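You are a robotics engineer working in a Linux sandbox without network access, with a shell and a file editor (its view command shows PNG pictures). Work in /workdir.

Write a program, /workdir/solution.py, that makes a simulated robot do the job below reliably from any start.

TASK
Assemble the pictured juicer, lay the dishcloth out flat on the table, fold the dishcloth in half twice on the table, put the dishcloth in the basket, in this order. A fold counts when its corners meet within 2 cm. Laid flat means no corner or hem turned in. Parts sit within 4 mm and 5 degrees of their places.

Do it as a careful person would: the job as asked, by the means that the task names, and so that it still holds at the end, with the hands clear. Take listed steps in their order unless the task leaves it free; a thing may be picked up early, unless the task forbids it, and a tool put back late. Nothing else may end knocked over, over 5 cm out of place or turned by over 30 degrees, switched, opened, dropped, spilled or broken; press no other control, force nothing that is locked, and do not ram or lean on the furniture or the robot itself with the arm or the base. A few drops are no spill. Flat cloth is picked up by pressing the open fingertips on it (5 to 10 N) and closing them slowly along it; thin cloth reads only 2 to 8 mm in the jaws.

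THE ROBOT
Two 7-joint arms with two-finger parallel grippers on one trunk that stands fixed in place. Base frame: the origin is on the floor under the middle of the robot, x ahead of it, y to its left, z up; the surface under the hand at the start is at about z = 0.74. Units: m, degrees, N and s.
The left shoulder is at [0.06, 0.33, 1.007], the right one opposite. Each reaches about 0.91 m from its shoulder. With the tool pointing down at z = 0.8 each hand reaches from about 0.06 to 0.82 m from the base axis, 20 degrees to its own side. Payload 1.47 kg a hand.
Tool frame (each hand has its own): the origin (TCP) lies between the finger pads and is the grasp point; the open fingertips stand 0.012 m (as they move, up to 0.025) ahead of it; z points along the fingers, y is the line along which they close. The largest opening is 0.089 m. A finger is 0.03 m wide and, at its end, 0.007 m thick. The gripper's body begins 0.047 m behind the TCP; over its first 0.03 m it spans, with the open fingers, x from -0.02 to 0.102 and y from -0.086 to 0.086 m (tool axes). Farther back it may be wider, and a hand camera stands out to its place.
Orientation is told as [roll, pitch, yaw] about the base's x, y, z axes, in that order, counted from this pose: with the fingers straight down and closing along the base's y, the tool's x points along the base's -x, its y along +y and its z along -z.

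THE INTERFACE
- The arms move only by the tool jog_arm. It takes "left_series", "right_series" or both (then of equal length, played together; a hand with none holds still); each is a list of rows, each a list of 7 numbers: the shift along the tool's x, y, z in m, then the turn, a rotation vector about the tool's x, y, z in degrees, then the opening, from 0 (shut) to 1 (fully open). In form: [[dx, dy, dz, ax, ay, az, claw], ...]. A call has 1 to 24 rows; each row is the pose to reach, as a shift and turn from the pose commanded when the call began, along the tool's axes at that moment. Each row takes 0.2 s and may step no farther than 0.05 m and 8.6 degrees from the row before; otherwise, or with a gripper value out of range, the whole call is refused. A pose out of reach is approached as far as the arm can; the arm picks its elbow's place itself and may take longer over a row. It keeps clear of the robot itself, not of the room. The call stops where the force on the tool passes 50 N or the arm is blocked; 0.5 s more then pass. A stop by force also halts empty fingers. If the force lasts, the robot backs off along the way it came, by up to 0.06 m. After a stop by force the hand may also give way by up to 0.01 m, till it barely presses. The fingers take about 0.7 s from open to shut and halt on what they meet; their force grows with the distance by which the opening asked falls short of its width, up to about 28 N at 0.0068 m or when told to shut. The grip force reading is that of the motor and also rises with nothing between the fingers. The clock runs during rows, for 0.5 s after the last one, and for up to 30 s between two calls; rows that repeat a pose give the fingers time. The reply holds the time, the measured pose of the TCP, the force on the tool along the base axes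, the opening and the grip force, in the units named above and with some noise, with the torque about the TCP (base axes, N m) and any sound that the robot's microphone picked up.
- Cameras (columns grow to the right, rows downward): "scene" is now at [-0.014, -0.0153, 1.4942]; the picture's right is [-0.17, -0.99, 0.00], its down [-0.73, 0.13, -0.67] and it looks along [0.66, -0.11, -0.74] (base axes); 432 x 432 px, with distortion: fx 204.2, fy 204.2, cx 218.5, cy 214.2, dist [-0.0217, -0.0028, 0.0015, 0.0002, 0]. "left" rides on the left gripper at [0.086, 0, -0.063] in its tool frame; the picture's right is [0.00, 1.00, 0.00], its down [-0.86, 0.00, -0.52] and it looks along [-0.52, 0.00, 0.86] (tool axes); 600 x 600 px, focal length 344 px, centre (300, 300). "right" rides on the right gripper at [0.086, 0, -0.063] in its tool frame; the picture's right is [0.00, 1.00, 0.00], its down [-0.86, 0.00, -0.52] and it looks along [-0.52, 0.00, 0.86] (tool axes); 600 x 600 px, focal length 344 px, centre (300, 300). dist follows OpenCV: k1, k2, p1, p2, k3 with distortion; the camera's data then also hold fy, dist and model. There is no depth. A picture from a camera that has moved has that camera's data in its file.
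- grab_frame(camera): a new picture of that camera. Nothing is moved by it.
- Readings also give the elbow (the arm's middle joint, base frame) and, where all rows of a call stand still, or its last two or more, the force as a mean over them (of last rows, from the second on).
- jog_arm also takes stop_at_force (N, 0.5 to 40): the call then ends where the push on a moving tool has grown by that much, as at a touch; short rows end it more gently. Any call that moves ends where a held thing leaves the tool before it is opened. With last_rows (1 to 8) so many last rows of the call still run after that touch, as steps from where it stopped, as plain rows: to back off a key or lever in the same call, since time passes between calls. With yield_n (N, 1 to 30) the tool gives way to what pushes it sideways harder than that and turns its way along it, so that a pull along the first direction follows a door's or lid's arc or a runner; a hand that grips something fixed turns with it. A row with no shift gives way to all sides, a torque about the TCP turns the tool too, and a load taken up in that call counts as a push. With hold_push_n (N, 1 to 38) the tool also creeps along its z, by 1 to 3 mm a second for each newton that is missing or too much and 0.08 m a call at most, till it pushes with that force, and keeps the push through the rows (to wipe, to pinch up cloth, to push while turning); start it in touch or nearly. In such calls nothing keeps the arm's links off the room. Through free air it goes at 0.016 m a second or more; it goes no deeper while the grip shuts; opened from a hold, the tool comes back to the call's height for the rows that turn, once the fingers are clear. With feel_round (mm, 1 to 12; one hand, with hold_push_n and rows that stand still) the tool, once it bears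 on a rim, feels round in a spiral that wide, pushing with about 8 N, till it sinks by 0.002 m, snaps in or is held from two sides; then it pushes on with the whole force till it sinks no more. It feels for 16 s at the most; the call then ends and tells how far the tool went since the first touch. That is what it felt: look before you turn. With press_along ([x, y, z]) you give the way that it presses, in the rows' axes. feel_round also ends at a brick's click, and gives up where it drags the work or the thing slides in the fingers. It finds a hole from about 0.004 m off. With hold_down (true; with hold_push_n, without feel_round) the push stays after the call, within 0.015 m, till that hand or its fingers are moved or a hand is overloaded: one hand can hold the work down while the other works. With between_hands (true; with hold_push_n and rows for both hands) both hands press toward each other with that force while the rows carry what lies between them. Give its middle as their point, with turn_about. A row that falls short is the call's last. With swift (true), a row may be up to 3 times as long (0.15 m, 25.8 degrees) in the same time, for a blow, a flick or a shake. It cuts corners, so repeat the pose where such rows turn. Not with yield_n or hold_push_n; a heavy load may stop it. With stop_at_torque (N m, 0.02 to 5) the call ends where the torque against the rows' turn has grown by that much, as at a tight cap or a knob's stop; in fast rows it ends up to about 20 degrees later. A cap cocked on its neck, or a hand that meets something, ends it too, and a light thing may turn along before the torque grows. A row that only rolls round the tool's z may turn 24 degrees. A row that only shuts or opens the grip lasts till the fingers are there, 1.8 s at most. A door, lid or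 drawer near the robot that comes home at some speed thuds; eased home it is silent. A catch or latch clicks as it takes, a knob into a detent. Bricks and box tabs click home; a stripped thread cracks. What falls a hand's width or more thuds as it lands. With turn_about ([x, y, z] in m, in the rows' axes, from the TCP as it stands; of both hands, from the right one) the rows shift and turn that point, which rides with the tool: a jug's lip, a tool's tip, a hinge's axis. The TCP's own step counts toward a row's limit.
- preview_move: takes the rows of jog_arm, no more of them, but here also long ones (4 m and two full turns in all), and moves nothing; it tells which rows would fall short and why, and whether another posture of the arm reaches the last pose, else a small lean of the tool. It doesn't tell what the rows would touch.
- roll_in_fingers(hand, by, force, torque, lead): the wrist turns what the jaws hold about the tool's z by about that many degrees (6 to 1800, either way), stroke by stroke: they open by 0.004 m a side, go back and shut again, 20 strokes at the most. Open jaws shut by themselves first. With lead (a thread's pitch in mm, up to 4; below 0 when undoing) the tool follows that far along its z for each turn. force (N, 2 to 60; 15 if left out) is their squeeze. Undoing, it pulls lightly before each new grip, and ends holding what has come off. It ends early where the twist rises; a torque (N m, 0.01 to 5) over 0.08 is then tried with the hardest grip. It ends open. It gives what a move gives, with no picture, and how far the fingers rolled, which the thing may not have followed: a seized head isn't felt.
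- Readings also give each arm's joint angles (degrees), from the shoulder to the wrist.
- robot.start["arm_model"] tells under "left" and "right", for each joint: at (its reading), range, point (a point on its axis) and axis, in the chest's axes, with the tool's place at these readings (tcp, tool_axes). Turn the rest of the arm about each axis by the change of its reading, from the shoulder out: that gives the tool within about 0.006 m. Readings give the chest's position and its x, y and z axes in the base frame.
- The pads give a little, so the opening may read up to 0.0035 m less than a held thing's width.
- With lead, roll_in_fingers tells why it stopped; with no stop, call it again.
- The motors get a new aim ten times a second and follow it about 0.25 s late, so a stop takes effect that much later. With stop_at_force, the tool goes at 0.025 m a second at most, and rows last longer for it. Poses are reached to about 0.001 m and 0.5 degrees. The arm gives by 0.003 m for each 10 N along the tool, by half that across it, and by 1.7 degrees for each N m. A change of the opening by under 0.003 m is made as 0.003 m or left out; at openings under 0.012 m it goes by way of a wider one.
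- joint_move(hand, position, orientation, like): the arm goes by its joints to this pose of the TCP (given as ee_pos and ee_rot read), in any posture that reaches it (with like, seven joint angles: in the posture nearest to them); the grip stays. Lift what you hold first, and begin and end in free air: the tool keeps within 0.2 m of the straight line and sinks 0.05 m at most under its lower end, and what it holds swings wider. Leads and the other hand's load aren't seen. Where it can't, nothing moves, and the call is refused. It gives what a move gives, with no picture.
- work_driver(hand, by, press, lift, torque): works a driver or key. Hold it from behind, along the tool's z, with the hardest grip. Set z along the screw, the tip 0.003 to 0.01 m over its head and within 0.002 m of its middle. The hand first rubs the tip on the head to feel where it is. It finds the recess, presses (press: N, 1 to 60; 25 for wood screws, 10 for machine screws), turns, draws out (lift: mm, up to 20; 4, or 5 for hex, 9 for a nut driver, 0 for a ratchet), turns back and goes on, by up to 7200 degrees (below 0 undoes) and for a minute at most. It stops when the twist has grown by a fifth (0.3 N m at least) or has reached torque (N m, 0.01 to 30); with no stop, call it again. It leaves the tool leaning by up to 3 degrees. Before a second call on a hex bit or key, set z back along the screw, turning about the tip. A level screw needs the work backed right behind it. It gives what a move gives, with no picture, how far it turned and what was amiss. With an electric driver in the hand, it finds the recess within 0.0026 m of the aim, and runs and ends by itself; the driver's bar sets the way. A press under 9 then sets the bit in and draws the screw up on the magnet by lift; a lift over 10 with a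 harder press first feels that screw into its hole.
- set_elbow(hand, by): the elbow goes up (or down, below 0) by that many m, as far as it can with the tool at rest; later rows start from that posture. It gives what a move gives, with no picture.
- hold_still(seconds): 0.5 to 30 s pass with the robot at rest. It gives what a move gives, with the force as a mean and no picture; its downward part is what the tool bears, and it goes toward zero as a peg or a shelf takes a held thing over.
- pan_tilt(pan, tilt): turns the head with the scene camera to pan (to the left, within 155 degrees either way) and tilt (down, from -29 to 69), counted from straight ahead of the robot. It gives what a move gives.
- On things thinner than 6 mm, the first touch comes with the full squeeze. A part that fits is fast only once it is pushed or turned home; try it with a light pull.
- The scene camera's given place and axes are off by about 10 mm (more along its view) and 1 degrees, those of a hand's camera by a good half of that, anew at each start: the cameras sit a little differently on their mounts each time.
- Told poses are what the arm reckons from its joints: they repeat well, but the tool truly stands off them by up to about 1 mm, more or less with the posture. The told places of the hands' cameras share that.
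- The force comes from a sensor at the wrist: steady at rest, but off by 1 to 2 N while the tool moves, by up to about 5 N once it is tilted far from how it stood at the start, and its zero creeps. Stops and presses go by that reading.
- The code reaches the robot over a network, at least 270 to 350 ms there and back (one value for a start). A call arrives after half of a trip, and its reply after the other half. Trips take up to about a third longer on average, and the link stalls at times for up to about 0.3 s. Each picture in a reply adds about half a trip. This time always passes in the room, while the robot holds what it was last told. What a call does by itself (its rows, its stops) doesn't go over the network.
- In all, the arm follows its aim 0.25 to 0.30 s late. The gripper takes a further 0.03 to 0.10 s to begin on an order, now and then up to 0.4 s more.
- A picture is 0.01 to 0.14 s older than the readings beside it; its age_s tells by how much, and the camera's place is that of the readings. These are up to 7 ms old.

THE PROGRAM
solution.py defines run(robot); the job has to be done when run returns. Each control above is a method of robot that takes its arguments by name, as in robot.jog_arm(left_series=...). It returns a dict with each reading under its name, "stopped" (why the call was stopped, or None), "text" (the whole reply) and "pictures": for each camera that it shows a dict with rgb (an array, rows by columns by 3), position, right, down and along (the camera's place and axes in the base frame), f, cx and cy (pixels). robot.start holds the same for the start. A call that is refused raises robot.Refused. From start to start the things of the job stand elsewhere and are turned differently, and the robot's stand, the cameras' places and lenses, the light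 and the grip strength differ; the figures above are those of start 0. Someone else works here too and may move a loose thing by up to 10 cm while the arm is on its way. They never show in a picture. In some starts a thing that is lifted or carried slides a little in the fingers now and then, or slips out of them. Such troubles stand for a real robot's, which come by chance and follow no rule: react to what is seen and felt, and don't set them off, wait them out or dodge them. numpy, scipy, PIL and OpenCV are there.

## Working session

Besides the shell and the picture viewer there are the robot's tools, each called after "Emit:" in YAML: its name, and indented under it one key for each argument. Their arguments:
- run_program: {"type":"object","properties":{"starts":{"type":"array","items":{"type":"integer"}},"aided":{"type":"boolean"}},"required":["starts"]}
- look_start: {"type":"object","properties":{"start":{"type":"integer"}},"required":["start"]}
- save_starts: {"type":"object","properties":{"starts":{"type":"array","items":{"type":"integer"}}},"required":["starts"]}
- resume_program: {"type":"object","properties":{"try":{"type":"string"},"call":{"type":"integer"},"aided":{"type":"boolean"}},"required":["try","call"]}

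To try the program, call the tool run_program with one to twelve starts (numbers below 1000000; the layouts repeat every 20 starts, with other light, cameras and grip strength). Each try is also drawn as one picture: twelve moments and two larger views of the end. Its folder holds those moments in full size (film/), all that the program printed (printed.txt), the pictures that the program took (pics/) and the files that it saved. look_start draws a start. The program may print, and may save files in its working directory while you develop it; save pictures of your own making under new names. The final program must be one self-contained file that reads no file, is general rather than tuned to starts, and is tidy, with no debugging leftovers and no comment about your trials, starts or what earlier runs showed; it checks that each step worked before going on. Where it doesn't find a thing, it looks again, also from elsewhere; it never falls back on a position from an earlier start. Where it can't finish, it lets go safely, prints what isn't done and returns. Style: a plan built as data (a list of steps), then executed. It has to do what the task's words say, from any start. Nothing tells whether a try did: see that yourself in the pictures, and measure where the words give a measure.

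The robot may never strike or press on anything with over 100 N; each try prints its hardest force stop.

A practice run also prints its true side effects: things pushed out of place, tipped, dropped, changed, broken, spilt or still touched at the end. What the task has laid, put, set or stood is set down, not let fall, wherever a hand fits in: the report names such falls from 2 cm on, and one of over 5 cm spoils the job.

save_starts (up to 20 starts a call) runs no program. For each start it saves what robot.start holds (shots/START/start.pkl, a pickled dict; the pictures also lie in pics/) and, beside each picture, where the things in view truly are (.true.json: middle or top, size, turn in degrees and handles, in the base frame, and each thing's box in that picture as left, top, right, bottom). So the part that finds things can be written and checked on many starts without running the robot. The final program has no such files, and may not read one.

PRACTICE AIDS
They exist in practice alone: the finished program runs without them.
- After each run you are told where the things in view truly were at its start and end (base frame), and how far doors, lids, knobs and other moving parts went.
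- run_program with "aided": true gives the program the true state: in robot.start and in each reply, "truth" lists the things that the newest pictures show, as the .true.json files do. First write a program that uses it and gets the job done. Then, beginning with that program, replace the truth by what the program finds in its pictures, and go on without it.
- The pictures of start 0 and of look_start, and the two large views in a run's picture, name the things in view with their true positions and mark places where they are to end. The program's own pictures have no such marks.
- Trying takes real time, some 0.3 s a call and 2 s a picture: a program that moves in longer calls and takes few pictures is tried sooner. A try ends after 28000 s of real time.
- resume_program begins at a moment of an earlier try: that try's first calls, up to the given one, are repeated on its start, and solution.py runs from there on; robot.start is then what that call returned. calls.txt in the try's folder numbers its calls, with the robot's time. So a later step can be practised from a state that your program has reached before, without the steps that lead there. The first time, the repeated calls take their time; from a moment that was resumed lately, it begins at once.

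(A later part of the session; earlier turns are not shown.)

```bash
cd /workdir; sed -n 1,340p src/e_cloth.py
```

```text
# ---------------------------------------------------------------- handling the cloth

PINCH_OPENING = 0.042
PINCH_FORCE = 8
PINCH_PITCHES = (0, 6, -6, 12, -12, 18, -18)
HEM_DEPTH = -0.005
TOP_LAYER_DEPTH = 0.014
CORNER_INSETS = (0.011, 0.024, 0.04, 0.055)
JUICER_SHAPE = ((0.095, TABLE + 0.11), (0.068, TABLE + 0.15), (0.03, TABLE + 0.18))
SHELF_FRONT = 0.27
HANG_HEIGHT = TABLE + 0.39
CLEAR_OF_ARMS = 0.25
TRAILS = {"left": ((0.15, -0.27), (0.15, -0.03)), "right": ((0.15, -0.43), (0.15, -0.03))}
RIDGE_INSET = 0.016
RIDGE_RISE = ((-0.03, 0.056), (-0.06, 0.104), (-0.09, 0.136), (-0.12, 0.147))
RIDGE_FALL = ((-0.075, 0.13), (-0.035, 0.102), (-0.005, 0.065), (0.015, 0.028), (0.025, 0.012))
SLIDE_OPENING = 0.05
SLIDE_INSET = 0.095
BESIDE_BASE = -0.518
STOW_ASIDE = 0.022
OVERHANG = 0.027
SCOOP_DEPTH = 0.021
SCOOP_LEAN = 45
SCOOP_PATH = ((-0.06, 0.03), (-0.06, -0.04), (-0.007, -0.04), (-0.006, 0.0))
STOW_LEANS = (4, 30)
STOW_PLACE = 0.74
STOW_YAW = -100
RIM_OPENING = 0.034
ROUNDS = 20


@dataclass(frozen=True)
class Pinch:
    """The open hand's pose on the cloth, and how it shifts as the fingers shut."""
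    tool: np.ndarray
    draw: np.ndarray


def hem_pinch(hem, inward, yaw, depth, lean, pitch):
    """A pinch that draws the outer finger in from `depth` inside a hem, at a yaw near the given one."""
    yaw += wrap(bearing(across(inward)) - yaw, 180)
    tool = tips_at(hem + (depth + PINCH_OPENING / 2) * inward, TABLE + FINGER_WIDTH / 2 * abs(toward(pitch)[1]),
                   yaw, pitch * toward(yaw) + lean * inward, PINCH_OPENING)
    return Pinch(tool, PINCH_OPENING / 2 * inward)


def tips_of(tool, opening=0.0):
    """A tool's pose, moved to the middle between its fingertips."""
    return tool + np.r_[tip_ahead(opening) * axes_of(tool)[:, 2], 0, 0, 0]


def laying_curve(drop, room, power=1.4):
    """How far back and how high a hand passes so that hanging cloth comes to lie behind it.

    What `room` there is beyond the cloth's `drop` goes into drawing it along, first and last.
    """
    angles, last = np.linspace(0, math.pi / 2, 15), np.clip((room - drop) / 2, 0, 0.025)
    run = min(room, drop)
    curve = np.c_[last + run * (1 - np.sin(angles) ** (2 / power)), (drop - 0.02) * np.cos(angles) ** (2 / power)]
    return np.vstack([(room, curve[0, 1]), curve, (0, 0)])


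class Cloth:
    """The dishcloth, its basket, and both hands' work on them."""

    def __init__(self, body, juicer):
        self.body, self.juicer = body, juicer
        self.outline = self.basket = self.basket_home = self.edge = self.end = None
        self.pinches, self.tried, self.perch, self.depth = {}, [], 0.0, HEM_DEPTH

    # Looking

    def search(self):
        """Find the cloth, the basket and the table's near right corner from high above."""
        self.body.park("left")
        views = survey(self.body, "right", CLOTH_SURVEY)
        self.basket = find_basket(views, (0.75, -0.3), (0.22, 0.25))
        self.basket_home = self.basket_home or self.basket
        self.edge, self.end = table_corner(views)
        log("table", self.edge, self.end)
        self.outline = Outline(views, (0.45, -0.3), step=0.002)

    def views_of(self, xy, *stations):
        """Pictures by the right hand from stations (shift, slant), with the left hand out of the way."""
        if self.body.aim["left"][1] < 0.3:
            self.body.park("left")
        tools = [viewpoint(np.r_[xy + shift, TABLE], 0.46, 180, slant) for shift, slant in stations]
        return self.body.survey("right", map(self.body.arms["right"].nearest, tools))

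    def look(self):
        """Measure the cloth's outline from two sides; look farther afield if it is not to be seen."""
        for _ in range(3):
            views = self.views_of(self.outline.centre, ((-0.1, -0.08), 15), ((-0.1, 0.08), 31))
            try:
                self.outline = Outline(views, self.outline.centre)
            except Trouble:
                self.search()
                continue
            log("look", SPY.outline(self.outline))
            if self.outline.whole:
                return self.outline
        raise Trouble("the dishcloth is not to be seen as a whole")

    def corner_below(self, hand, corner):
        """A corner as the hovering hand sees it."""
        seen = Outline([self.body.look(hand)], corner.place, half=0.1).same_as(corner)
        log("below", hand, corner.place, seen is not corner and (seen.place, round(seen.quality, 2)), SPY.cloth())
        return seen

    # Pinching

    def clearance(self, tool, opening):
        """The hand's distance from the juicer, the basket's wall and the shelf at the table's end."""
        points = hand_points(tool, opening)
        radial = np.linalg.norm(points[:, :2] - self.juicer.seen[STAND].foot[:2], axis=1)
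        gaps = [np.maximum(radial - radius, points[:, 2] - top) for radius, top in JUICER_SHAPE]
        gaps.append(np.maximum(abs(self.basket.distance(points[:, :2]) + 0.008) - 0.008,
                               points[:, 2] - BASKET_RIM - 0.005))
        gaps.append(np.maximum(points[:, 1] - self.end + 0.01, self.edge + SHELF_FRONT - points[:, 0]))
        return float(np.min(gaps))

    def plan_corner(self, hand, corner, yaw, deeper=0.0, lean=2):
        """A pinch with room and reach on that side of a corner which runs along the yaw, or None."""
        arm = self.body.arms[hand]
        hem, side = sorted((corner.onward, corner.backward), key=lambda way: -abs(way @ toward(yaw)))
        inward = across(hem) * np.sign(across(hem) @ side)
        for extra, inset, pitch in itertools.product((0, 0.01, 0.02), CORNER_INSETS, PINCH_PITCHES):
            if pitch * toward(yaw) @ hem > 0:
                inset += 0.01  # The fingertips touch with that edge alone which is next to the corner.
            pinch = hem_pinch(corner.place + inset * hem, inward, yaw, self.depth + deeper + extra, lean, pitch)
            if (not arm.strain(pinch.tool) and not arm.strain(shifted(pinch.tool, z=0.08))
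                    and self.clearance(pinch.tool, PINCH_OPENING) > 0.004 and self.body.reaches(hand, pinch.tool)):
                return pinch
        return None

    def hover(self, hand, tool, opening=PINCH_OPENING, elbow_out=0.0):
        body, level = self.body, self.juicer.level()
        above = body.arms[hand].nearest(at_height(tool, level + 0.05))
        if elbow_out and body.arms[hand].solve(above, elbow_out=elbow_out) is not None:
            body.swing(hand, above, elbow_out)
        body.travel(hand, shifted(tool, z=0.08), level, opening)

    def pinch(self, pinches):
        """Press the open fingertips on the cloth and shut them slowly; tell whether they all hold it."""
        body, shares = self.body, np.r_[np.zeros(7), np.linspace(0, 1, 12)]
        self.pinches.update(pinches)
        body.follow({hand: [shifted(pinch.tool, z=0.04), shifted(pinch.tool, z=0.012)]
                     for hand, pinch in pinches.items()}, step=0.02)
        body.follow({hand: [np.r_[shifted(body.aim[hand], share * pinch.draw), (1 - share) * PINCH_OPENING]
                            for share in shares] for hand, pinch in pinches.items()},
                    wait=2, hold_push_n=PINCH_FORCE, press_along=(-UP @ axes_of(body.aim[min(pinches)])).tolist())
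        self.perch = max(body.tool(hand)[2] - pinch.tool[2] for hand, pinch in pinches.items())
        for _ in range(2):
            if not body.follow({hand: [np.r_[shifted(pinch.tool, pinch.draw, 0.012), 0]]
                                for hand, pinch in pinches.items()}, wait=1):
                break
        log("pinched", [(hand, body.width(hand)) for hand in pinches], SPY.cloth())
        if all(map(self.holds, pinches)):
            return True
        body.follow({hand: [np.r_[body.aim[hand], PINCH_OPENING]] for hand in pinches}, wait=3)
        body.follow({hand: [shifted(pinch.tool, z=0.08)] for hand, pinch in pinches.items()})
        return False

    def holds(self, hand):
        return self.body.opening[hand] == 0 and 0.0007 < self.body.width(hand) < 0.02

    def take_corner(self, hand, corner, yaw, elbow_out=0.0):
        """Look at a corner from close by and pinch it; try deeper, or leaning if a finger rested on a ridge."""
        self.hover(hand, self.plan_corner(hand, corner, yaw).tool, elbow_out=elbow_out)
        deeper, lean = 0.0, 2
        for _ in range(3):
            corner = self.corner_below(hand, corner)
            pinch = self.plan_corner(hand, corner, yaw, deeper, lean)
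            if not pinch:
                break
            if self.pinch({hand: pinch}):
                return
            if self.perch > 0.004:
                lean = min(lean + math.degrees(self.perch / PINCH_OPENING), 16)
            else:
                deeper, lean = deeper + 0.007, 2
        raise Trouble(f"the {hand} hand has not got hold of the dishcloth")

    # Carrying

    def tips(self, hand):
        return tips_of(self.body.aim[hand])

    def holding_pose(self, hand, tips):
        return self.body.arms[hand].leaning(tips[:2], tips[2], tips[5], tips[3:5])

    def carry(self, ways, **options):
        """Lead the fingertips that hold the cloth through poses."""
        tools = {hand: [self.holding_pose(hand, tips) for tips in way] for hand, way in ways.items()}
        self.body.follow(tools, **options)
        stopped = str(self.body.reading["stopped"])
        if not all(map(self.holds, ways)) or "left the tool" in stopped:
            raise Trouble("the dishcloth has slipped from a hand")
        miss = max(length(self.body.tool(hand)[:3] - way[-1][:3]) for hand, way in tools.items())
        if "blocked" in stopped or "passed its limit" in stopped or (miss > 0.03 and "stop_at_force" not in options):
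            raise Trouble("a hand is held up with the dishcloth")

    def hem_ways(self, span, direction, middles):
        """Both hands' ways as they hold a hem that runs in a direction; one behind the other, they lean apart."""
        ways = {"left": [], "right": []}
        for *middle, z in middles:
            apart = ramp(direction, -90, -20) * ramp(z, TABLE + 0.06, TABLE + 0.28)
            near, far = (middle + side * span / 2 * toward(direction) for side in (-1, 1))
            ways["left"].append(pose(near, z, direction + 180, (0, -60 * apart * ramp(-near[1], 0.02, 0.35))))
            ways["right"].append(pose(far, z, direction + 180, (15 * apart, 30 * apart)))
        return ways

    def smooth_out(self, outwards):
        """Let go by pressing on the table and pushing the hem outward with the leading finger."""
        body, shares = self.body, np.r_[np.zeros(4), np.linspace(0, 1, 12)]
        body.follow({hand: [np.r_[shifted(body.aim[hand], opening / 2 * way), opening]
                            for opening in shares * PINCH_OPENING] for hand, way in outwards.items()},
                    wait=1, hold_push_n=4)
        body.follow({hand: [shifted(body.aim[hand], z=0.06)] for hand in outwards}, step=0.015)
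        log("released", SPY.cloth())

    def let_go(self, ways, opening, stroke=0.0):
        """Open with the trailing finger still, so that what was held tips over, and stroke that flat."""
        body = self.body
        body.follow({hand: [np.r_[shifted(body.aim[hand], shift * way), opening]
                            for shift in (opening / 2, opening / 2 + stroke)] for hand, way in ways.items()}, step=0.004)
        body.follow({hand: [shifted(body.aim[hand], z=0.06)] for hand in ways}, step=0.02)
        log("released", SPY.cloth())

    def outward(self, hand):
        """Where the side of the hand is that was outside the hem as it pinched."""
        pinch = self.pinches[hand]
        return -toward(bearing(pinch.draw) + self.body.aim[hand][5] - pinch.tool[5])

    def put_down(self):
        """Trail what a hand still holds onto the table, and let go of it."""
        body, keeper = self.body, next(filter(self.holds, reversed(HANDS)), None)
        for hand in HANDS:
            if hand != keeper:
                body.grip(hand, max(body.opening[hand], PINCH_OPENING))
                body.park(hand)
        if keeper:
            if self.tips(keeper)[2] > TABLE + 0.1:
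                self.trail(keeper)
            self.lead(keeper, pose(self.tips(keeper), TABLE + 0.008, body.aim[keeper][5]))
            body.grip(keeper, PINCH_OPENING)
            body.move(keeper, shifted(body.aim[keeper], z=0.06), step=0.02)
        log("released", SPY.cloth())

    def recover(self):
        """Let go of the cloth and see how it lies; if it hangs over the table's edge, slide it back first."""
        self.put_down()
        if self.look().points[:, 0].min() < self.edge - 0.016 and self.outline.centre[1] < self.lane()[0][1] + 0.07:
            tail, head = self.outline.ends(toward(180))
            self.slide(head, unit(head - tail), head + (0.025, 0), unit(head - tail))
            self.look()

    def lead(self, hand, *way):
        """Lead one hand's fingertips through poses, or as near to them as it gets."""
        self.body.move(hand, *(self.body.arms[hand].nearest(self.holding_pose(hand, tips)) for tips in way), step=0.03)

    def trail(self, hand):
        """Draw the cloth that hangs from one hand out on the table."""
        start, end = (self.place() + shift for shift in TRAILS[hand])
        yaw, way = self.body.aim[hand][5], unit(end - start)
        self.lead(hand, *(pose(end - back * way, TABLE + 0.008 + up, yaw)
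                          for back, up in laying_curve(0.4, length(end - start))))

    # Spreading

    def place(self):
        """The near left corner of the place where the cloth is to lie."""
        return np.array([max(self.edge + 0.012, CLEAR_OF_ARMS), min(self.juicer.seen[STAND].foot[1] - 0.125, -0.04)])

    def can_take(self, hem):
        """Whether both hands reach their spots, with the left one clear of the right arm."""
        yaw = bearing(hem.left.place - hem.right.place)
        left, right = (spot.place - self.body.arms["right"].points[0, :2] for spot in (hem.left, hem.right))
        return (length(left) > 0.2 and left @ across(unit(right)) > 0.055
                and self.plan_corner("left", hem.left, yaw) and self.plan_corner("right", hem.right, yaw))

    def best_hem(self, short=False):
        """The two spots that most surely share a hem, or a short one, and that the hands can take; or None."""
        choices = []
        for hem, merit in self.outline.likely_hems():
            merit *= not (short and hem.long)
            places, apart = np.r_[hem.left.place, hem.right.place], length(hem.left.place - hem.right.place)
            merit *= hem.left.quality * hem.right.quality * ramp(apart, 0.19, 0.22) * ramp(apart, 0.415, 0.402)
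            choices.append((merit * 0.5 ** sum(length(places - each) < 0.06 for each in self.tried), hem))
        for merit, hem in sorted(choices, key=lambda choice: -choice[0]):
            if merit > 0.02 and self.can_take(hem):
                log("side", round(merit, 3), hem.left.place, hem.left.sense, hem.right.place, hem.right.sense, hem.share, hem.long)
                self.tried.append(np.r_[hem.left.place, hem.right.place])
                return hem
        return None

    def span(self):
        return length(self.tips("right")[:3] - self.tips("left")[:3])

    def tension(self):
        """How hard the hem pulls the hands together."""
        self.body.reading = self.body.robot.hold_still(seconds=0.5)
        return (self.body.force("left") - self.body.force("right")) @ unit(
            self.tips("right")[:3] - self.tips("left")[:3]) / 2

    def hang(self, direction):
        """Lift the cloth by both hands and draw its hem taut; tell how far apart they are."""
        middle, span = np.r_[self.place() + (0.17, -0.12), HANG_HEIGHT], min(self.span() - 0.01, 0.3)
        gaps = self.basket.distance(self.outline.points)
        away = 0.06 * (gaps.min() < 0.01) * unit(self.outline.points[gaps.argmin()] - self.basket.centre)
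        self.carry({hand: [at_height(shifted(self.tips(hand), away), TABLE + up) for up in (0.03, 0.1)] + way
                    for hand, way in self.hem_ways(span, direction, [middle]).items()}, step=0.03, wait=3)
        slack = self.tension()
        log("hung", span, slack, SPY.cloth())
        for _ in range(5):
            self.carry(self.hem_ways(0.42, direction, [middle]), stop_at_force=3, step=0.01)
            pull = self.tension() - slack
            log("stretched", self.span(), pull, SPY.cloth())
            if pull > 1 or self.span() > 0.41:
                break
        return self.span() - pull / 600 - 0.002

    def shake_out(self, hem):
        """Take the cloth by two spots of a hem, let it hang and lay it down again."""
        direction = bearing(hem.right.place - hem.left.place)
        crowded = direction > -70 or not hem.long
        self.take_corner("right", hem.right, direction + 180, elbow_out=0.18 * crowded)
        if crowded:
            tips = self.tips("right")
            self.carry({"right": [pose(tips, TABLE + 0.03, tips[5], (0, 30 * ramp(tips[1] - self.end, 0.1, 0.25)))]})
        self.take_corner("left", hem.left, direction + 180)
        span, corner, flap = self.hang(np.clip(direction, -90, -20)), self.place(), PINCH_OPENING + self.depth
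        if hem.long or span > 0.31:
            direction, way, (wide, long) = -90, toward(180), CLOTH_SIZE
        else:
            direction, way, (long, wide) = 0, toward(90), CLOTH_SIZE
            corner = max(self.edge - 0.02, CLEAR_OF_ARMS), min(self.juicer.seen[STAND].foot[1] - 0.155, -0.04)
        middle = corner + (span / 2 + hem.share * (wide - span)) * toward(direction)
```

```bash
cd /workdir; sed -n 340,660p src/e_cloth.py; cat src/f_plan.py
```

```text
        middle = corner + (span / 2 + hem.share * (wide - span)) * toward(direction)
        end = np.r_[middle - flap * way, TABLE + 0.008]
        most = long + 0.05 if direction else min(long + 0.05, end[1] - self.end - 0.1)
        for room in np.arange(most, long - 0.15, -0.01):
            middles = [end + np.r_[-back * way, up] for back, up in laying_curve(long - flap, room)]
            ways = self.hem_ways(span, direction, [middles[0] + 0.04 * UP, *middles])
            if not self.body.arms["left"].strain(self.holding_pose("left", ways["left"][0])):
                break
        self.carry({hand: way[:1] for hand, way in ways.items()}, step=0.03, wait=4)
        log("over", room, SPY.cloth())
        self.carry({hand: way[1:] for hand, way in ways.items()}, step=0.045)
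        log("laid", SPY.cloth())
        if direction and self.outward("right") @ way < 0:
            self.let_go(dict.fromkeys(HANDS, way), PINCH_OPENING, flap + 0.016)
        else:
            self.smooth_out(dict.fromkeys(HANDS, way))

    def draw_out(self):
        """Lift the cloth with the right hand, by a corner if one can be had, and trail it onto the table."""
        for corner in sorted(self.outline.corners, key=lambda corner: -corner.quality):
            yaw = 180 + wrap(bearing(corner.onward), 180)
            if self.plan_corner("right", corner, yaw):
                log("draw", corner.place)
                self.take_corner("right", corner, yaw)
                self.carry({"right": [at_height(self.tips("right"), HANG_HEIGHT)]}, step=0.03)
                return self.put_down()
        raise Trouble("no corner of the dishcloth can be taken")

    def look_at_basket(self):
        """Measure where the basket stands; tell the views."""
        views = self.views_of(self.basket.centre, ((0, -0.08), -10), ((0, 0.08), -15))
        self.basket = find_basket(views, self.basket.centre, 0.13)
        return views

    def move_basket(self, goal):
        """Take the basket by its near rim, clear of the cloth, and slide it until it is seen in a new place."""
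        body = self.body
        for _ in range(3):
            if length(self.basket.centre - goal.centre) < 0.014 and abs(self.basket.yaw - goal.yaw) < 7:
                return
            log("nudge", goal)
            aside = max((0, 0.04, -0.04, 0.08, -0.08), key=lambda aside: min(
                0.04, np.linalg.norm(self.outline.points - self.basket.near_rim(aside), axis=1).min()))
            ends = [pose(each.near_rim(aside), BASKET_RIM - 0.014, each.yaw + 180) for each in (self.basket, goal)]
            lean = max((self.holding_pose("right", tips)[3:5] for tips in ends), key=length)
            start, end = (tips_at(tips, tips[2], tips[5], lean) for tips in ends)
            self.hover("right", start, RIM_OPENING)
            if not body.move("right", shifted(start, z=0.03), start, stop_at_force=6):
                body.grip("right", 0, rows=4)
                log("rim", body.width("right"))
                body.move("right", *np.linspace(start, end, 9), step=0.006)
                body.grip("right", RIM_OPENING, rows=3)
            body.move("right", shifted(body.aim["right"], z=0.06))
            self.look_at_basket()

    def make_room(self):
        """Look at the basket, and slide it back as far as it stands where the cloth is to be worked."""
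        self.look_at_basket()
        lack = max(self.place()[0] + CLOTH_SIZE[1] + 0.04, self.edge + CLOTH_SIZE[0] + 0.012) - self.basket.front()
        if lack > 0.014:
            self.move_basket(replace(self.basket, centre=self.basket.centre + (lack + 0.004, 0)))

    def iron(self, spot, way):
        """Hold the cloth down at a spot with one finger, and stroke it some way with the other."""
        tools = [tips_at(spot, TABLE + 0.001, bearing(way) + side) for side in (90, 270)]
        for tool in sorted(tools, key=lambda tool: abs(self.body.arms["right"].roll(tool))):
            stroked = shifted(tool, PINCH_OPENING / 2 * way)
            if (min(self.clearance(tool, 0.0), self.clearance(stroked, PINCH_OPENING)) > 0.004
                    and self.body.reaches("right", tool, stroked)):
                self.hover("right", tool, 0.0)
                self.body.move("right", shifted(tool, z=0.008), step=0.02)
                return self.smooth_out({"right": way})

    def is_flat(self):
        """Whether the cloth was last seen flat, and where the hands can fold it."""
        outline, middle = self.outline, self.place() + CLOTH_SIZE[::-1] / (2, -2)
        return (outline.fills(CLOTH_SIZE, 0.0095, 0.011, 0.0088) and outline.points[:, 0].min() > self.edge - 0.012
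                and abs(outline.askew) < 20 and length(outline.centre - middle) < 0.08 and self.ridge_pinches())

    def iron_corners(self):
        """If the cloth lies flat but for curled corners, stroke those outward and look again."""
        if self.outline.fills(CLOTH_SIZE, 0.012, 0.011, 0.03) and self.outline.curls():
            for corner, way, cut in self.outline.curls():
                log("iron", corner, cut)
                self.iron(corner - min(2 * cut + 0.014, 0.05) * way, way)
            self.look()

    def choose_hem(self, count, remedy):
        """The far long hem if it lies open: laid down at the near side, it is turned over and can be stroked flat."""
        hem = not remedy and self.outline.far_hem(0.03 + 0.012 * ((count + 2) % 3))
        log("far", remedy, hem and (hem.left.place, hem.right.place, hem.share, bool(self.can_take(hem))))
        return hem if hem and self.can_take(hem) else self.best_hem(short=remedy == "short hem")

    def spread(self):
        """Shake the cloth out until it is seen to lie flat.

        Where a round gets nowhere, the next takes the top layer of a cloth that lies double, or a short hem
        of one that lies nearly open.  When it comes to that again, the cloth is drawn out by one corner.
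        """
        remedies, last = [], 0.0
        for count in range(ROUNDS):
            self.look()
            self.make_room()
            self.iron_corners()
            if self.is_flat():
                return
            openness, remedy = self.outline.openness, None
            if abs(openness - last) < 0.05 and openness < 0.94:
                remedy = "top layer" if openness < 0.7 else "short hem"
                remedies.append(remedy)
            last = 0.0 if remedy else openness
            self.depth = TOP_LAYER_DEPTH if remedy == "top layer" else HEM_DEPTH
            hem = (not remedy or remedies.count(remedy) % 2) and self.choose_hem(count, remedy)
            try:
                self.shake_out(hem) if hem else self.draw_out()
            except Trouble:
                log("SLIP", sys.exc_info()[1])
                self.put_down()
        raise Trouble("the dishcloth does not lie flat")

    # Folding

    def ridge_pinches(self):
        """Pinches at both ends of the flat cloth's middle line; none unless there is room for them."""
        left, right = self.outline.ends(toward(-90))
        along = unit(right - left)
        tools = {hand: tips_at(spot, TABLE, bearing(-along), opening=PINCH_OPENING)
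                 for hand, spot in (("right", right - RIDGE_INSET * along), ("left", left + RIDGE_INSET * along))}
        if all(self.clearance(tool, PINCH_OPENING) > 0.004 and self.body.reaches(hand, tool)
               for hand, tool in tools.items()):
            return {hand: Pinch(tool, np.zeros(2)) for hand, tool in tools.items()}
        return {}

    def fold_lengthwise(self):
        """Pinch up the middle line with both hands, let the halves hang and lay them down together."""
        pinches = self.ridge_pinches()
        yaw = pinches["right"].tool[5]
        away = toward(yaw - 90)
        for hand, pinch in pinches.items():
            self.hover(hand, pinch.tool)
            if not self.outline.shows_in(self.body.look(hand)):
                raise Trouble("the dishcloth has moved")
        if not self.pinch(pinches):
            raise Trouble("the hands have not got hold of the dishcloth")
        for path, step, wait in ((RIDGE_RISE, 0.02, 5), (RIDGE_FALL, 0.0495, 1)):
            self.carry({hand: [pose(pinch.tool[:2] + out * away, TABLE + up, yaw) for out, up in path]
                        for hand, pinch in pinches.items()}, step=step, wait=wait)
            log("ridge", SPY.cloth())
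        self.let_go(dict.fromkeys(HANDS, away), 0.03, 0.026)
        self.look()
        if not self.is_strip():
            raise Trouble("the corners of the first fold do not meet")

    def is_strip(self):
        """Whether the cloth was last seen neatly folded once, lying either way."""
        measures = np.array([CLOTH_SIZE / (1, 2), (0.018, 0.014), (0.012, 0.009)])
        return self.outline.fills(*measures, 0.024) or self.outline.fills(*measures[:, ::-1], 0.024)

    def slide(self, end, way, goal, goal_way):
        """Press on the folded cloth behind an end that points some way, and lead that end to a goal."""
        body, path = self.body, []
        start, stop = end - SLIDE_INSET * way, goal - SLIDE_INSET * goal_way
        twist = wrap(bearing(goal_way) - bearing(way))
        tool = tips_at(start, TABLE + 0.004, 90 + wrap(bearing(goal_way), 180) - twist, opening=SLIDE_OPENING)
        self.hover("right", tool, SLIDE_OPENING)
        if not self.outline.shows_in(body.look("right")):
            raise Trouble("the dishcloth has moved")
        for share in np.linspace(0, 1, 9)[1:]:
            place = start + share * (stop - start)
            rim = place + (self.outline.points - start) @ turn(-share * twist * UP)[:2, :2]
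            back = sum(self.basket.distance(rim - (each, 0)).min() < 0.003 for each in np.arange(10) * 0.003) * 0.003
            path.append(pose(place - start - (back, 0), 0, share * twist))
        body.move("right", shifted(tool, z=0.008), step=0.02)
        body.move("right", body.aim["right"], wait=9, hold_push_n=4)
        body.move("right", *(body.aim["right"] + shift for shift in path), step=0.012, hold_push_n=4)
        body.move("right", shifted(body.aim["right"], z=0.06))
        log("slid", SPY.cloth())

    def lane(self):
        """Where the folded cloth is to meet the table's edge, beside the base, and the way that it runs from there."""
        brink = np.array([self.edge, max(BESIDE_BASE - 0.022, self.end + 0.083)])
        return brink, unit((CLOTH_SIZE[0], max(brink[1], self.end + 0.11) - brink[1]))

    def is_in_lane(self):
        """Whether the strip was last seen straight, with one end at the table's edge."""
        if not self.outline.fills(CLOTH_SIZE[::-1] / (2, 1), 0.016, 0.012, 0.024):
            return False
        (tail, head), (brink, way) = self.outline.ends(toward(180)), self.lane()
        return length(head - brink) < 0.05 and unit(tail - head) @ way > 0.98

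    def turn_to_edge(self):
        """Lead the strip's right end to the table's edge, and then its other end straight behind that."""
        brink, way = self.lane()
        if length(self.outline.sides[0]) > CLOTH_SIZE[1] or length(self.outline.ends(-way)[1] - brink) > 0.05:
            tail, head = self.outline.ends(toward(-90) if length(self.outline.sides[0]) > CLOTH_SIZE[1] else -way)
            self.slide(head, unit(head - tail), brink - 0.018 * way, -way)
            self.outline.centre = brink + (CLOTH_SIZE[0] / 2, 0.03)
            self.look()
        for _ in range(3):
            far_right, far_left = (corner.place for corner in self.outline.quad[2:])
            self.slide((far_left + far_right) / 2, across(unit(far_right - far_left)),
                       brink + (CLOTH_SIZE[0] - 0.012) * way, way)
            self.look()
            if self.is_in_lane():
                return
        raise Trouble("the dishcloth does not lie straight at the table's edge")

    def jut_out(self):
        """Pull the near end over the table's edge, in the lane if it is far off that; tell where the ends are then."""
        (tail, head), (brink, onward) = self.outline.ends(toward(180)), self.lane()
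        way = unit(head - tail)
        meets = head + way * (self.edge - head[0]) / way[0]
        if -0.03 < meets[1] - brink[1] < 0.012 and -way @ onward > 0.98:
            brink, onward = meets, -way
        log("jut", tail, head, meets, brink)
        self.slide(head, way, brink - OVERHANG * onward, -onward)
        return brink + (length(head - tail) - OVERHANG) * onward, brink - OVERHANG * onward

    def scoop(self, tail, head):
        """Take the end that juts out between the fingers, from below and above; tell how deep they hold it."""
        body, inward = self.body, unit(tail - head)
        brink = head + inward * (self.edge - head[0]) / inward[0]

        def jaws(low, opening):
            onward, up = low + opening / 2 * toward(SCOOP_LEAN)
            return np.r_[tips_at(brink + onward * inward, TABLE + up, bearing(inward) + 90, SCOOP_LEAN * inward,
                                 opening), opening]

        way = [jaws(low, 0.085) for low in SCOOP_PATH]
        body.travel("right", way[0][:6], TABLE + 0.16, 0.085)
        SPY.snap()
        if body.move("right", *way[1:], step=0.012):
            body.move("right", *way[1::-1], step=0.012)
            raise Trouble("the right hand is held up at the table's edge")
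        body.move("right", *(jaws(SCOOP_PATH[-1], opening) for opening in np.linspace(0.085, 0, 10)), wait=3)
        log("scooped", body.width("right"), SPY.cloth())
        SPY.snap()
        if not self.holds("right"):
            raise Trouble("the right hand has not got hold of the dishcloth")
        return length(brink - head) + SCOOP_PATH[-1][0]

    def fold_across(self):
        """Take one end at the table's edge and lay it over onto the other."""
        tail, head = self.jut_out()
        depth, inward = self.scoop(tail, head), unit(tail - head)
        start = self.tips("right")
        end = pose(tail - (depth + 0.003) * inward, TABLE + 0.01, start[5], -15 * inward)
        self.carry({"right": [shifted(start + share * (end - start), z=0.12 * math.sin(share * math.pi) ** 0.8)
                              for share in (1 - np.cos(np.linspace(0, 3.14, 15)[1:])) / 2]}, step=0.02, wait=1)
        log("over", SPY.cloth())
        SPY.snap()
        self.let_go({"right": inward}, PINCH_OPENING)
        SPY.snap()
        self.outline.centre = (3 * tail + head) / 4
        self.look()
        if not self.is_packet():
            raise Trouble("the corners of the second fold do not meet")

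    def is_packet(self):
        """Whether the cloth was last seen neatly folded twice, and clear of the basket."""
        return (self.outline.fills(CLOTH_SIZE[::-1] / 2, (0.014, 0.016), (0.014, 0.009), 0.02)
                and self.basket.distance(self.outline.points).min() > 0)

    # Stowing

    def basket_way(self, depth, aside):
        """Poses that trail the hanging cloth over the basket's left end, pitched no more than the reach needs.

        The fingers lean toward the cloth's free end, so that its layers are bent little and keep together.
        """
        drop, arm = CLOTH_SIZE[0] / 2 - depth, self.body.arms["right"]
        for pitch in range(0, 27, 3):
            lengthwise, way = (toward(self.basket.yaw + angle) for angle in (0, 0.55 * pitch))
            end = self.basket.centre + (0.08 - depth) * lengthwise - aside * across(way) - (pitch / 2000, 0)
            hang = drop * toward(pitch)[0] + CLOTH_SIZE[1] / 4 * toward(pitch)[1]
            poses = [pose(end - back * way, BASKET_FLOOR + 0.015 + up, bearing(way) + 270,
                          pitch * across(way) - np.interp(up, (0, 0.13), STOW_LEANS) * lengthwise)
                     for back, up in laying_curve(hang + 0.004, 0.2)]
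            if not any(arm.strain(tips_at(tips, tips[2], tips[5], tips[3:5])) for tips in poses[9:]):
                break
        log("basket way", pitch, 1)
        return [shifted(poses[0], z=0.045), *poses], way

    def fetch_basket(self):
        """Look at the basket, and draw it near and straight enough for the hand to work in it."""
        self.look_at_basket()
        x, y = self.basket.centre
        self.move_basket(Basket(np.array([min(x, STOW_PLACE), y]), min(self.basket.yaw, STOW_YAW)))

    def return_basket(self):
        """Slide the basket back to where it belongs."""
        self.move_basket(self.basket_home)
        if length(self.basket.centre - self.basket_home.centre) > 0.04 or abs(self.basket.yaw - self.basket_home.yaw) > 24:
            raise Trouble("the basket does not stand in its place")

    def stow(self):
        """Take the folded cloth by its creased end and lay it in the basket, trailing it over the rim."""
        tail, head = self.jut_out()
        self.fetch_basket()
        aside = np.clip(BESIDE_BASE - head[1], 0, STOW_ASIDE)
        log("aside", aside, STOW_LEANS)
        laying, way = self.basket_way(self.scoop(tail + (0, aside), head + (0, aside)), aside)
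        start, rise = self.tips("right"), laying[0][2] - TABLE
        lifting = [pose(start[:2] + (back, 0), start[2] + up, start[5], start[3:5] * (1 - up / rise))
                   for back, up in laying_curve(rise, 0.13)[::-1]]
        self.carry({"right": [*lifting, laying[0]]}, step=0.02, wait=3)
        log("over", SPY.cloth())
        SPY.snap()
        self.carry({"right": laying[1:]}, step=0.03)
        log("laid", SPY.cloth())
        SPY.snap()
        self.let_go({"right": way}, 0.03, 0.01)
        SPY.snap()
        self.outline = Outline(self.look_at_basket(), self.basket.centre, z=BASKET_FLOOR + 0.003)
        log("look", SPY.outline(self.outline))
        log("stowed", self.basket.distance(self.outline.points).max(), self.outline.fills(CLOTH_SIZE / 2, 1, 1, 1))
        if self.basket.distance(self.outline.points).max() > 0.01:
            raise Trouble("the dishcloth is not in the basket")


# ---------------------------------------------------------------- the plan

SETBACKS = 6


@dataclass(frozen=True)
class Step:
    """An action that raises Trouble unless it has worked, and how to recover from that.

    After a trouble, work goes on with the last step that finds things as it needs them.
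    """
    goal: str
    action: Callable
    recover: Callable
    ready: Callable = lambda: True


def make_plan(body, juicer, cloth):
    return [
        Step("find the juicer's parts", juicer.search, juicer.put_back),
        Step("true up the left camera", juicer.true_up, juicer.put_back),
        *(Step(f"fit the {fitting.part.name}", partial(juicer.fit, fitting), juicer.put_back) for fitting in FITTINGS),
        Step("find the dishcloth and the basket", cloth.search, juicer.put_back),
        Step("lay the dishcloth out flat", cloth.spread, cloth.put_down),
        Step("fold the dishcloth once", cloth.fold_lengthwise, cloth.recover, cloth.is_flat),
        Step("turn the dishcloth to the table's edge", cloth.turn_to_edge, cloth.recover, cloth.is_strip),
        Step("fold the dishcloth again", cloth.fold_across, cloth.recover, cloth.is_in_lane),
        Step("put the dishcloth in the basket", cloth.stow, cloth.recover, cloth.is_packet),
        Step("slide the basket back", cloth.return_basket, cloth.put_down),
        Step("take the hands clear", partial(body.park, "right"), cloth.put_down),
    ]


def attempt(action, goal, troubles):
    """Whether an action has worked."""
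    try:
        log("STEP", goal)
        action()
    except troubles as trouble:
        print(f"could not {goal}: {trouble}")
        log("TROUBLE", trouble)
        return False
    return True


def execute(plan, troubles):
    """Work through the steps; tell which are not done."""
    count, setbacks = 0, 0
    while count < len(plan) and setbacks <= SETBACKS:
        if attempt(plan[count].action, plan[count].goal, troubles):
            count += 1
            continue
        setbacks += 1
        for _ in range(3):
            if attempt(plan[count].recover, "let go and look again", troubles):
                break
        while not plan[count].ready():
            count -= 1
    return [step.goal for step in plan[count:]]


def run(robot):
    body = Body(robot)
    juicer = Juicer(body)
    undone = execute(make_plan(body, juicer, Cloth(body, juicer)), (Trouble, ValueError, robot.Refused))
    print("not done: " + "; ".join(undone) if undone else "done")
```

```bash
cd /workdir; cat src/c_juicer.py; cat dev/x19.py; cat dev/build.sh
```

```text
# ---------------------------------------------------------------- assembling the juicer

@dataclass(frozen=True)
class Fitting:
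    """How a part is taken and where it sits.

    The fingertips reach down to `tips` over its foot and `aside` from its axis, around a
    spot `width` thick.  Seated, its foot is `seat` over the foot of `base`, the part that
    centres it, and has `play` to either side.  It wedges in over the last `taper` of the way.
    """
    part: Part
    base: Part
    seat: float
    tips: float
    width: float
    aside: float = 0.0
    play: float = 0.0
    taper: float = 0.0
    clicks: bool = False


CUP_TAPER = 4.5
HANDLE_BEARING = -90.0
PITCHES = (0, 7, -7, 14, -14)
PART_SURVEY = (((0.45, 0.3), 0.46, 40, 31), ((0.48, 0.25), 0.42, 90, 10), ((0.45, 0.35), 0.42, 180, 0),
               ((0.5, 0.1), 0.46, 180, -20), ((0.45, 0.15), 0.42, 260, 10))
CLOTH_SURVEY = (((0.36, -0.5), 0.42, 180, 0), ((0.45, -0.3), 0.42, 180, 0), ((0.6, -0.15), 0.47, 180, -25),
                ((0.5, -0.1), 0.42, 100, 10), ((0.5, -0.15), 0.42, 260, 10), ((0.55, -0.1), 0.48, 320, 31))


def survey(body, hand, stations):
    return body.survey(hand, [viewpoint((*xy, TABLE), *rest) for xy, *rest in stations])


def hand_points(tool, opening):
    """Points on the outside of the fingers and under the gripper's body."""
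    body = itertools.product(np.linspace(-0.02, 0.102, 7), np.linspace(-0.05, 0.05, 5), [-0.047])
    return np.vstack([*finger_points(opening), *body]) @ axes_of(tool).T + tool[:3]


def carried(tool, start, end, twist=0.0):
    """The tool pose that takes a held part from one sighting to another, twisted on its axis."""
    change = end.axes @ turn(twist * UP) @ start.axes.T
    return pose_of(end.foot + change @ (tool[:3] - start.foot), change @ axes_of(tool))


class Juicer:
    """The parts, where they were last seen, and the left hand's work on them."""

    def __init__(self, body):
        self.body = body
        self.seen, self.homes, self.stack, self.views = {}, {}, [STAND], []
        self.handle, self.load, self.farthest = HANDLE_BEARING, None, 0.8

    # Looking

    def search(self):
        """Find the stand and the loose parts from high above."""
        self.body.park("right")
        self.views, taken = survey(self.body, "left", PART_SURVEY), []
        for part in PARTS:
            if part is STAND or part not in self.stack:
                seen = scan_rings(part, self.views, np.array([0.5, 0.22, TRAY]), (0.3, 0.44), 0.002, taken)
                log("search", part.name, seen, SPY.foot(part))
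                if self.is_likely(seen, 0.5) or part not in self.seen:
                    taken.append((seen.foot, part.radius))
                    self.note(part, replace(seen, foot=np.r_[seen.foot[:2], support(part, self.views, seen)]))
        self.farthest = min(self.farthest, max(seen.foot[0] for seen in self.seen.values()) + 0.11)

    def is_likely(self, seen, score):
        """Whether a sighting fits well, and is not of the pictures on the leaflet behind the parts."""
        return seen.score > score and seen.foot[0] < self.farthest

    def note(self, part, seen):
        """Remember where a part is; the parts that are assembled move together."""
        shift = np.r_[(seen.foot - self.seen.get(part, seen).foot)[:2], 0]
        if part in self.stack and length(shift) > 0.004:
            for other in self.stack:
                self.seen[other] = replace(self.seen[other], foot=self.seen[other].foot + shift)
        self.seen[part] = seen
        if self.is_loose(part):
            self.homes[part] = seen

    def is_loose(self, part):
        return self.seen[part].foot[2] < TRAY + 0.002

    def from_above(self, part, rolls=(0, 45, -45, 90, -90)):
        """A picture from as straight above a part as the arm can get."""
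        body, target = self.body, self.seen[part].foot + part.height * UP
        inward = body.arms["left"].heading(target) + 180
        for slant, roll in itertools.product((0, 15, 30), rolls):
            tool = viewpoint(target, 0.19, inward + roll, slant)
            if body.reaches("left", tool, at_height(tool, max(tool[2], self.level()))):
                self.travel(tool, FULL_OPENING)
                return body.look("left")
        raise Trouble(f"the {part.name} is out of reach")

    def true_up(self):
        """Shift the left camera's mount so that the stand is seen in one place from all sides."""
        terms, feet = [], []
        for roll in (100, -100, 0):
            view = self.from_above(STAND, (roll, roll / 2, 0))
            seen = fit_rings(STAND, [view], scan_rings(STAND, [view], self.seen[STAND].foot, 0.008))
            terms.append(np.c_[np.eye(2), -view.axes[:2, :2]])
            feet.append(seen.foot[:2] - self.seen[STAND].foot[:2])
        terms, feet = np.vstack([*terms, np.diag([0, 0, 0.2, 0.2])]), np.r_[np.ravel(feet), np.zeros(4)]
        answer = np.linalg.lstsq(terms, feet)[0]
        log("true_up", answer, terms @ answer - feet)
        if abs(terms @ answer - feet).max() < 0.001:
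            self.body.cameras["left"][0][:2] += answer[2:]

    def locate(self, part):
        """Measure a part from above; look farther afield if it has gone."""
        for _ in range(4):
            view, foot = self.from_above(part), self.seen[part].foot
            near = scan_rings(part, [view], foot, 0.008)
            log("locate", part.name, near, SPY.foot(part))
            if near.score > 0.58:
                self.note(part, fit_rings(part, [view], near))
                return view
            taken = [(seen.foot, other.radius) for other, seen in self.seen.items()
                     if other is not part and not (part in self.stack and other in self.stack)]
            far = scan_rings(part, [view], foot, 0.14, 0.002, taken)
            log("  far", far)
            if not self.is_likely(far, 0.55):
                self.search()
            elif part in self.stack:
                self.note(part, far)
            else:
                self.note(part, replace(far, foot=np.r_[far.foot[:2], support(part, [view], far)]))
        raise Trouble(f"the {part.name} is not to be seen standing anywhere")

    # Moving

    def top(self, parts):
        return max(self.seen[part].foot[2] + part.height for part in parts)

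    def level(self):
        """The height at which the empty hand clears all parts."""
        return self.top(self.seen) + 0.06

    def travel(self, goal, opening=None, hanging=0.0):
        """Take the left hand to a pose, over all the parts on the way."""
        self.body.travel("left", goal, self.level() + hanging, opening)

    def clearance(self, part, tool, opening):
        points, least = hand_points(tool, opening), 0.015
        for other, seen in self.seen.items():
            if other is not part:
                radius = 0.092 if other is CUP else other.radius
                beside = np.linalg.norm(points[:, :2] - seen.foot[:2], axis=1) - radius
                least = min(least, np.maximum(beside, points[:, 2] - seen.foot[2] - other.height).min())
        return least

    def grasps(self, fitting, views):
        """Ways to take an upright part, as (side, yaw, lean, yaw at its seat)."""
        part, level = fitting.part, np.zeros(2)
        if part is CUP:
            handle = handle_bearing(views, self.seen[part])
            return [(handle + 180, handle + flip, toward(handle) * CUP_TAPER, HANDLE_BEARING + flip)
                    for flip in (-90, 90)]
        if part is SIEVE:
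            tab = tab_bearing(views, self.seen[part])
            return [(side, side, level, self.handle + 180) for side in (tab, tab + 180)]
        return [(0, yaw, level, self.handle + 180) for yaw in range(0, 360, 15)]

    def choose_grasp(self, fitting, views, opening):
        """The reachable grasp with the most room, and the hand's yaw at the part's seat."""
        part, arm, choices = fitting.part, self.body.arms["left"], []
        for (side, yaw, lean, seat_yaw), pitch in itertools.product(self.grasps(fitting, views), PITCHES):
            tips = fitting.tips + FINGER_WIDTH / 2 * abs(toward(pitch)[1])
            tool = tips_at(fitting.aside * toward(side), tips, yaw, lean + pitch * toward(yaw), fitting.width)
            tool = carried(tool, Sighting(np.zeros(3)), self.seen[part])
            rolls = abs(arm.roll(tool)) + abs(arm.roll(pose(self.seen[STAND].foot, 0, seat_yaw)))
            camera_to_leaflet = max(0.3, -toward(yaw)[0]) * (part is SIEVE)
            merit = (self.clearance(part, tool, opening) - 0.02 * camera_to_leaflet - 1e-5 * rolls
                     - 0.001 * abs(pitch))
            choices.append((merit, tool, seat_yaw))
        for _, tool, seat_yaw in sorted(choices, key=lambda choice: -choice[0]):
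            if self.body.reaches("left", tool, at_height(tool, self.level() + fitting.tips)):
                return tool, seat_yaw
        raise Trouble(f"the {part.name} is out of reach")

    def holds(self):
        return self.body.opening["left"] == 0 and self.body.width("left") > 0.0007

    def let_go(self, fitting, seen):
        body = self.body
        body.grip("left", fitting.width + 0.008, rows=2)
        self.seen[fitting.part], self.load = seen, None
        body.move("left", at_height(body.aim["left"], seen.foot[2] + fitting.part.height + 0.045))

    def take(self, fitting):
        """Grasp a part and lift it; tell how it is held, or None if that has not worked."""
        body, part = self.body, fitting.part
        above = self.locate(part)
        seen, opening = self.seen[part], fitting.width + (0.022 if fitting.width < 0.02 else 0.014)
        tool, _ = self.choose_grasp(fitting, [above, *self.views], opening)
        self.travel(at_height(tool, seen.foot[2] + part.height + 0.085), FULL_OPENING)
        slanted = body.look("left")
        again = fit_rings(part, [slanted], seen)
        log("take", seen, again, SPY.foot(part))
        if again.score < 0.4 or length(again.foot - seen.foot) > 0.004:
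            return None
        tool, seat_yaw = self.choose_grasp(fitting, [above, slanted], opening)
        body.settle("left", np.r_[at_height(tool, max(tool[2], seen.foot[2] + part.height + 0.034)), opening])
        if body.move("left", tool, stop_at_force=6):
            return None
        body.grip("left", 0, rows=4)
        if not -0.0033 < body.width("left") - fitting.width < 0.0022:
            body.grip("left", opening)
            return None
        grasp = body.tool("left")
        if not fitting.aside:
            closing = axes_of(grasp)[:, 1]
            seen = replace(seen, foot=seen.foot - closing * (closing @ (seen.foot - grasp[:3])))
        log("held", seen, SPY.foot(part))
        self.load = fitting, carried(grasp, seen, self.homes[part])
        body.move("left", shifted(body.aim["left"], z=0.02), step=0.01)
        return grasp, seen, seat_yaw

    def seat_of(self, fitting):
        """Where a part belongs: on its base, and as near the stand's axis as its play allows."""
        foot = self.seen[fitting.base].foot + fitting.seat * UP
        off = (self.seen[STAND].foot - foot)[:2]
        return Sighting(foot + np.r_[unit(off) * min(length(off), fitting.play), 0])

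    def lower(self, seat, force=4):
        """Lower the held part till it bears; tell how far short of its seat that is."""
        self.body.move("left", shifted(seat, z=-0.008), stop_at_force=force, step=0.003)
        return self.body.tool("left")[2] - seat[2]

    def insert(self, fitting, seat):
        """Lower the held part into its seat, feeling for it if it lands on a rim."""
        body, slack = self.body, 0.006 if fitting.clicks else 0.0025
        short = self.lower(seat)
        log("touch", round(short * 1000, 1), SPY.foot(fitting.part), SPY.foot(fitting.base))
        if slack < short < fitting.taper and self.holds():
            short = self.lower(seat, force=9)
            log("pushed", round(short * 1000, 1), SPY.foot(fitting.part), SPY.foot(fitting.base))
        if slack < short < 0.03 and self.holds():
            body.move("left", body.aim["left"], wait=3, hold_push_n=9, feel_round=5)
            body.move("left", shifted(body.aim["left"], z=0.003))
            short = self.lower(at_height(body.aim["left"], seat[2]))
            log("felt", round(short * 1000, 1), SPY.foot(fitting.part), SPY.foot(fitting.base))
        return -0.004 < short < slack and self.holds()

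    def put(self, fitting, grasp, held, seat_yaw):
        """Set the held part in its seat, or back where it stood if it does not go in."""
        body, goal = self.body, self.seat_of(fitting)
        seat = carried(grasp, held, goal, seat_yaw - grasp[5])
        over = shifted(seat, z=self.top(self.stack) - goal.foot[2] + 0.022)
        self.travel(over, hanging=fitting.tips)
        body.settle("left", over)
        if self.holds() and self.insert(fitting, seat):
            self.let_go(fitting, goal)
            return True
        self.put_back()
        return False

    def put_back(self):
        """Set a part that is still in the hand back where it stood."""
        if self.load and self.holds():
            fitting, tool = self.load
            with suppress(Trouble):
                self.travel(shifted(tool, z=0.035), hanging=fitting.tips + 0.015)
            self.lower(tool)
            self.let_go(fitting, self.homes[fitting.part])
        self.load = None

    def press(self, fitting):
        """Press a part home with the shut fingertips; tell whether it is home."""
        body, seen = self.body, self.seen[fitting.part]
        tool = tips_at(seen.foot, seen.foot[2] + fitting.part.height, body.aim["left"][5])
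        for force in (28, 36):
            self.travel(shifted(tool, z=0.03), 0.0)
            body.settle("left", shifted(tool, z=0.01))
            body.move("left", shifted(tool, z=-0.016), stop_at_force=force, step=0.002)
            clicked, short = body.heard_click(), body.tool("left")[2] - tool[2]
            log("press", round(short * 1000, 1), clicked, SPY.foot(fitting.part))
            body.move("left", shifted(tool, z=0.02))
            if clicked:
                return True
        return abs(short) < 0.002

    def righted(self, part):
        """A picture from above a part; if the strainer shows askew in it, its high side is pressed down first."""
        for _ in range(3):
            view = self.from_above(part)
            seen = fit_rings(STRAINER, [view], self.seen[STRAINER], 5)
            log("   tilt", seen, SPY.foot(STRAINER))
            if length(seen.tilt) < 4.5:
                break
            high = seen.foot + seen.axes @ np.r_[0.054 * unit(across(seen.tilt)), STRAINER.height]
            tool = tips_at(high, high[2], 180 + wrap(bearing(seen.tilt), 180))
            self.travel(shifted(tool, z=0.02), 0.0)
            self.body.move("left", shifted(tool, z=-0.016), stop_at_force=8, step=0.003)
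            self.body.move("left", shifted(tool, z=0.03))
        return view

    def sits(self, fitting):
        """Whether the part is seen in its place."""
        part, goal = fitting.part, self.seen[fitting.base].foot + fitting.seat * UP
        view = self.righted(part) if part in (STRAINER, SIEVE) else self.from_above(part)
        seen = self.seen[part] = fit_rings(part, [view], scan_rings(part, [view], goal, 0.012))
        log("sits", seen, SPY.foot(part))
        if part is CUP:
            self.handle = handle_bearing([view], seen)
        if part in (SIEVE, LIME, LEMON):
            strainer = fit_rings(STRAINER, [view], self.seen[STRAINER])
            log("   strainer", strainer, SPY.foot(STRAINER))
            self.note(STRAINER, strainer)
            goal[:2] = strainer.foot[:2]
        return seen.score > 0.5 and length(seen.foot - goal) < 0.004

    def fit(self, fitting):
        """Put one part on the juicer."""
        log("=====", fitting.part.name)
        for attempt in range(6):
            if (attempt or fitting.base is STAND) and self.is_loose(fitting.part):
                self.locate(self.stack[-1])
            taken = self.take(fitting)
            if (taken and self.put(fitting, *taken) and (not fitting.clicks or self.press(fitting))
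                    and self.sits(fitting)):
                self.stack.append(fitting.part)
                return
            log("RETRY", SPY.foot(fitting.part))
        raise Trouble(f"the {fitting.part.name} does not sit in its place")


FITTINGS = (
    Fitting(CUP, STAND, seat=0.016, tips=0.05, width=0.0056, aside=0.0507, taper=0.009),
    Fitting(STRAINER, CUP, seat=0.063, tips=0.006, width=0.01, play=0.001),
    Fitting(SIEVE, STRAINER, seat=0.004, tips=0.007, width=0.004, aside=0.03, play=0.0005),
    Fitting(LIME, STRAINER, seat=0.004, tips=0.005, width=0.038, taper=0.018, clicks=True),
    Fitting(LEMON, LIME, seat=0.0, tips=0.005, width=0.058),
    Fitting(DOME, STRAINER, seat=0.016, tips=0.0555, width=0.012, play=0.001),
    Fitting(GRIP, DOME, seat=0.0545, tips=0.006, width=0.029, taper=0.015, clicks=True),
)
def experiment(robot):
    global SETBACKS, ROUNDS, STOW_LEANS, STOW_ASIDE
    SETBACKS = 3; ROUNDS = 11; SNAP.append('right')
    STOW_ASIDE, STOW_LEANS = [(0.022, (4, 30)), (0.022, (4, 20)), (0.0, (4, 20))][layout_index(robot) % 3]
    spread = Cloth.spread; calls = []
    def limited(*a):
        calls.append(1)
        if len(calls) > 2: raise RuntimeError('rounds')
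        shake = spread(*a)
    Cloth.spread = limited
    real_run(robot)
#!/bin/bash
# build.sh [experiment file]: with a file, a practice build; without, the final program
cd /workdir
if [ -n "$1" ]; then cat src/*.py dev/hook.py "$1" > solution.py; else cat src/*.py | grep -v '^ *log(' > solution.py; fi
python3 -m py_compile solution.py && rm -rf __pycache__
```

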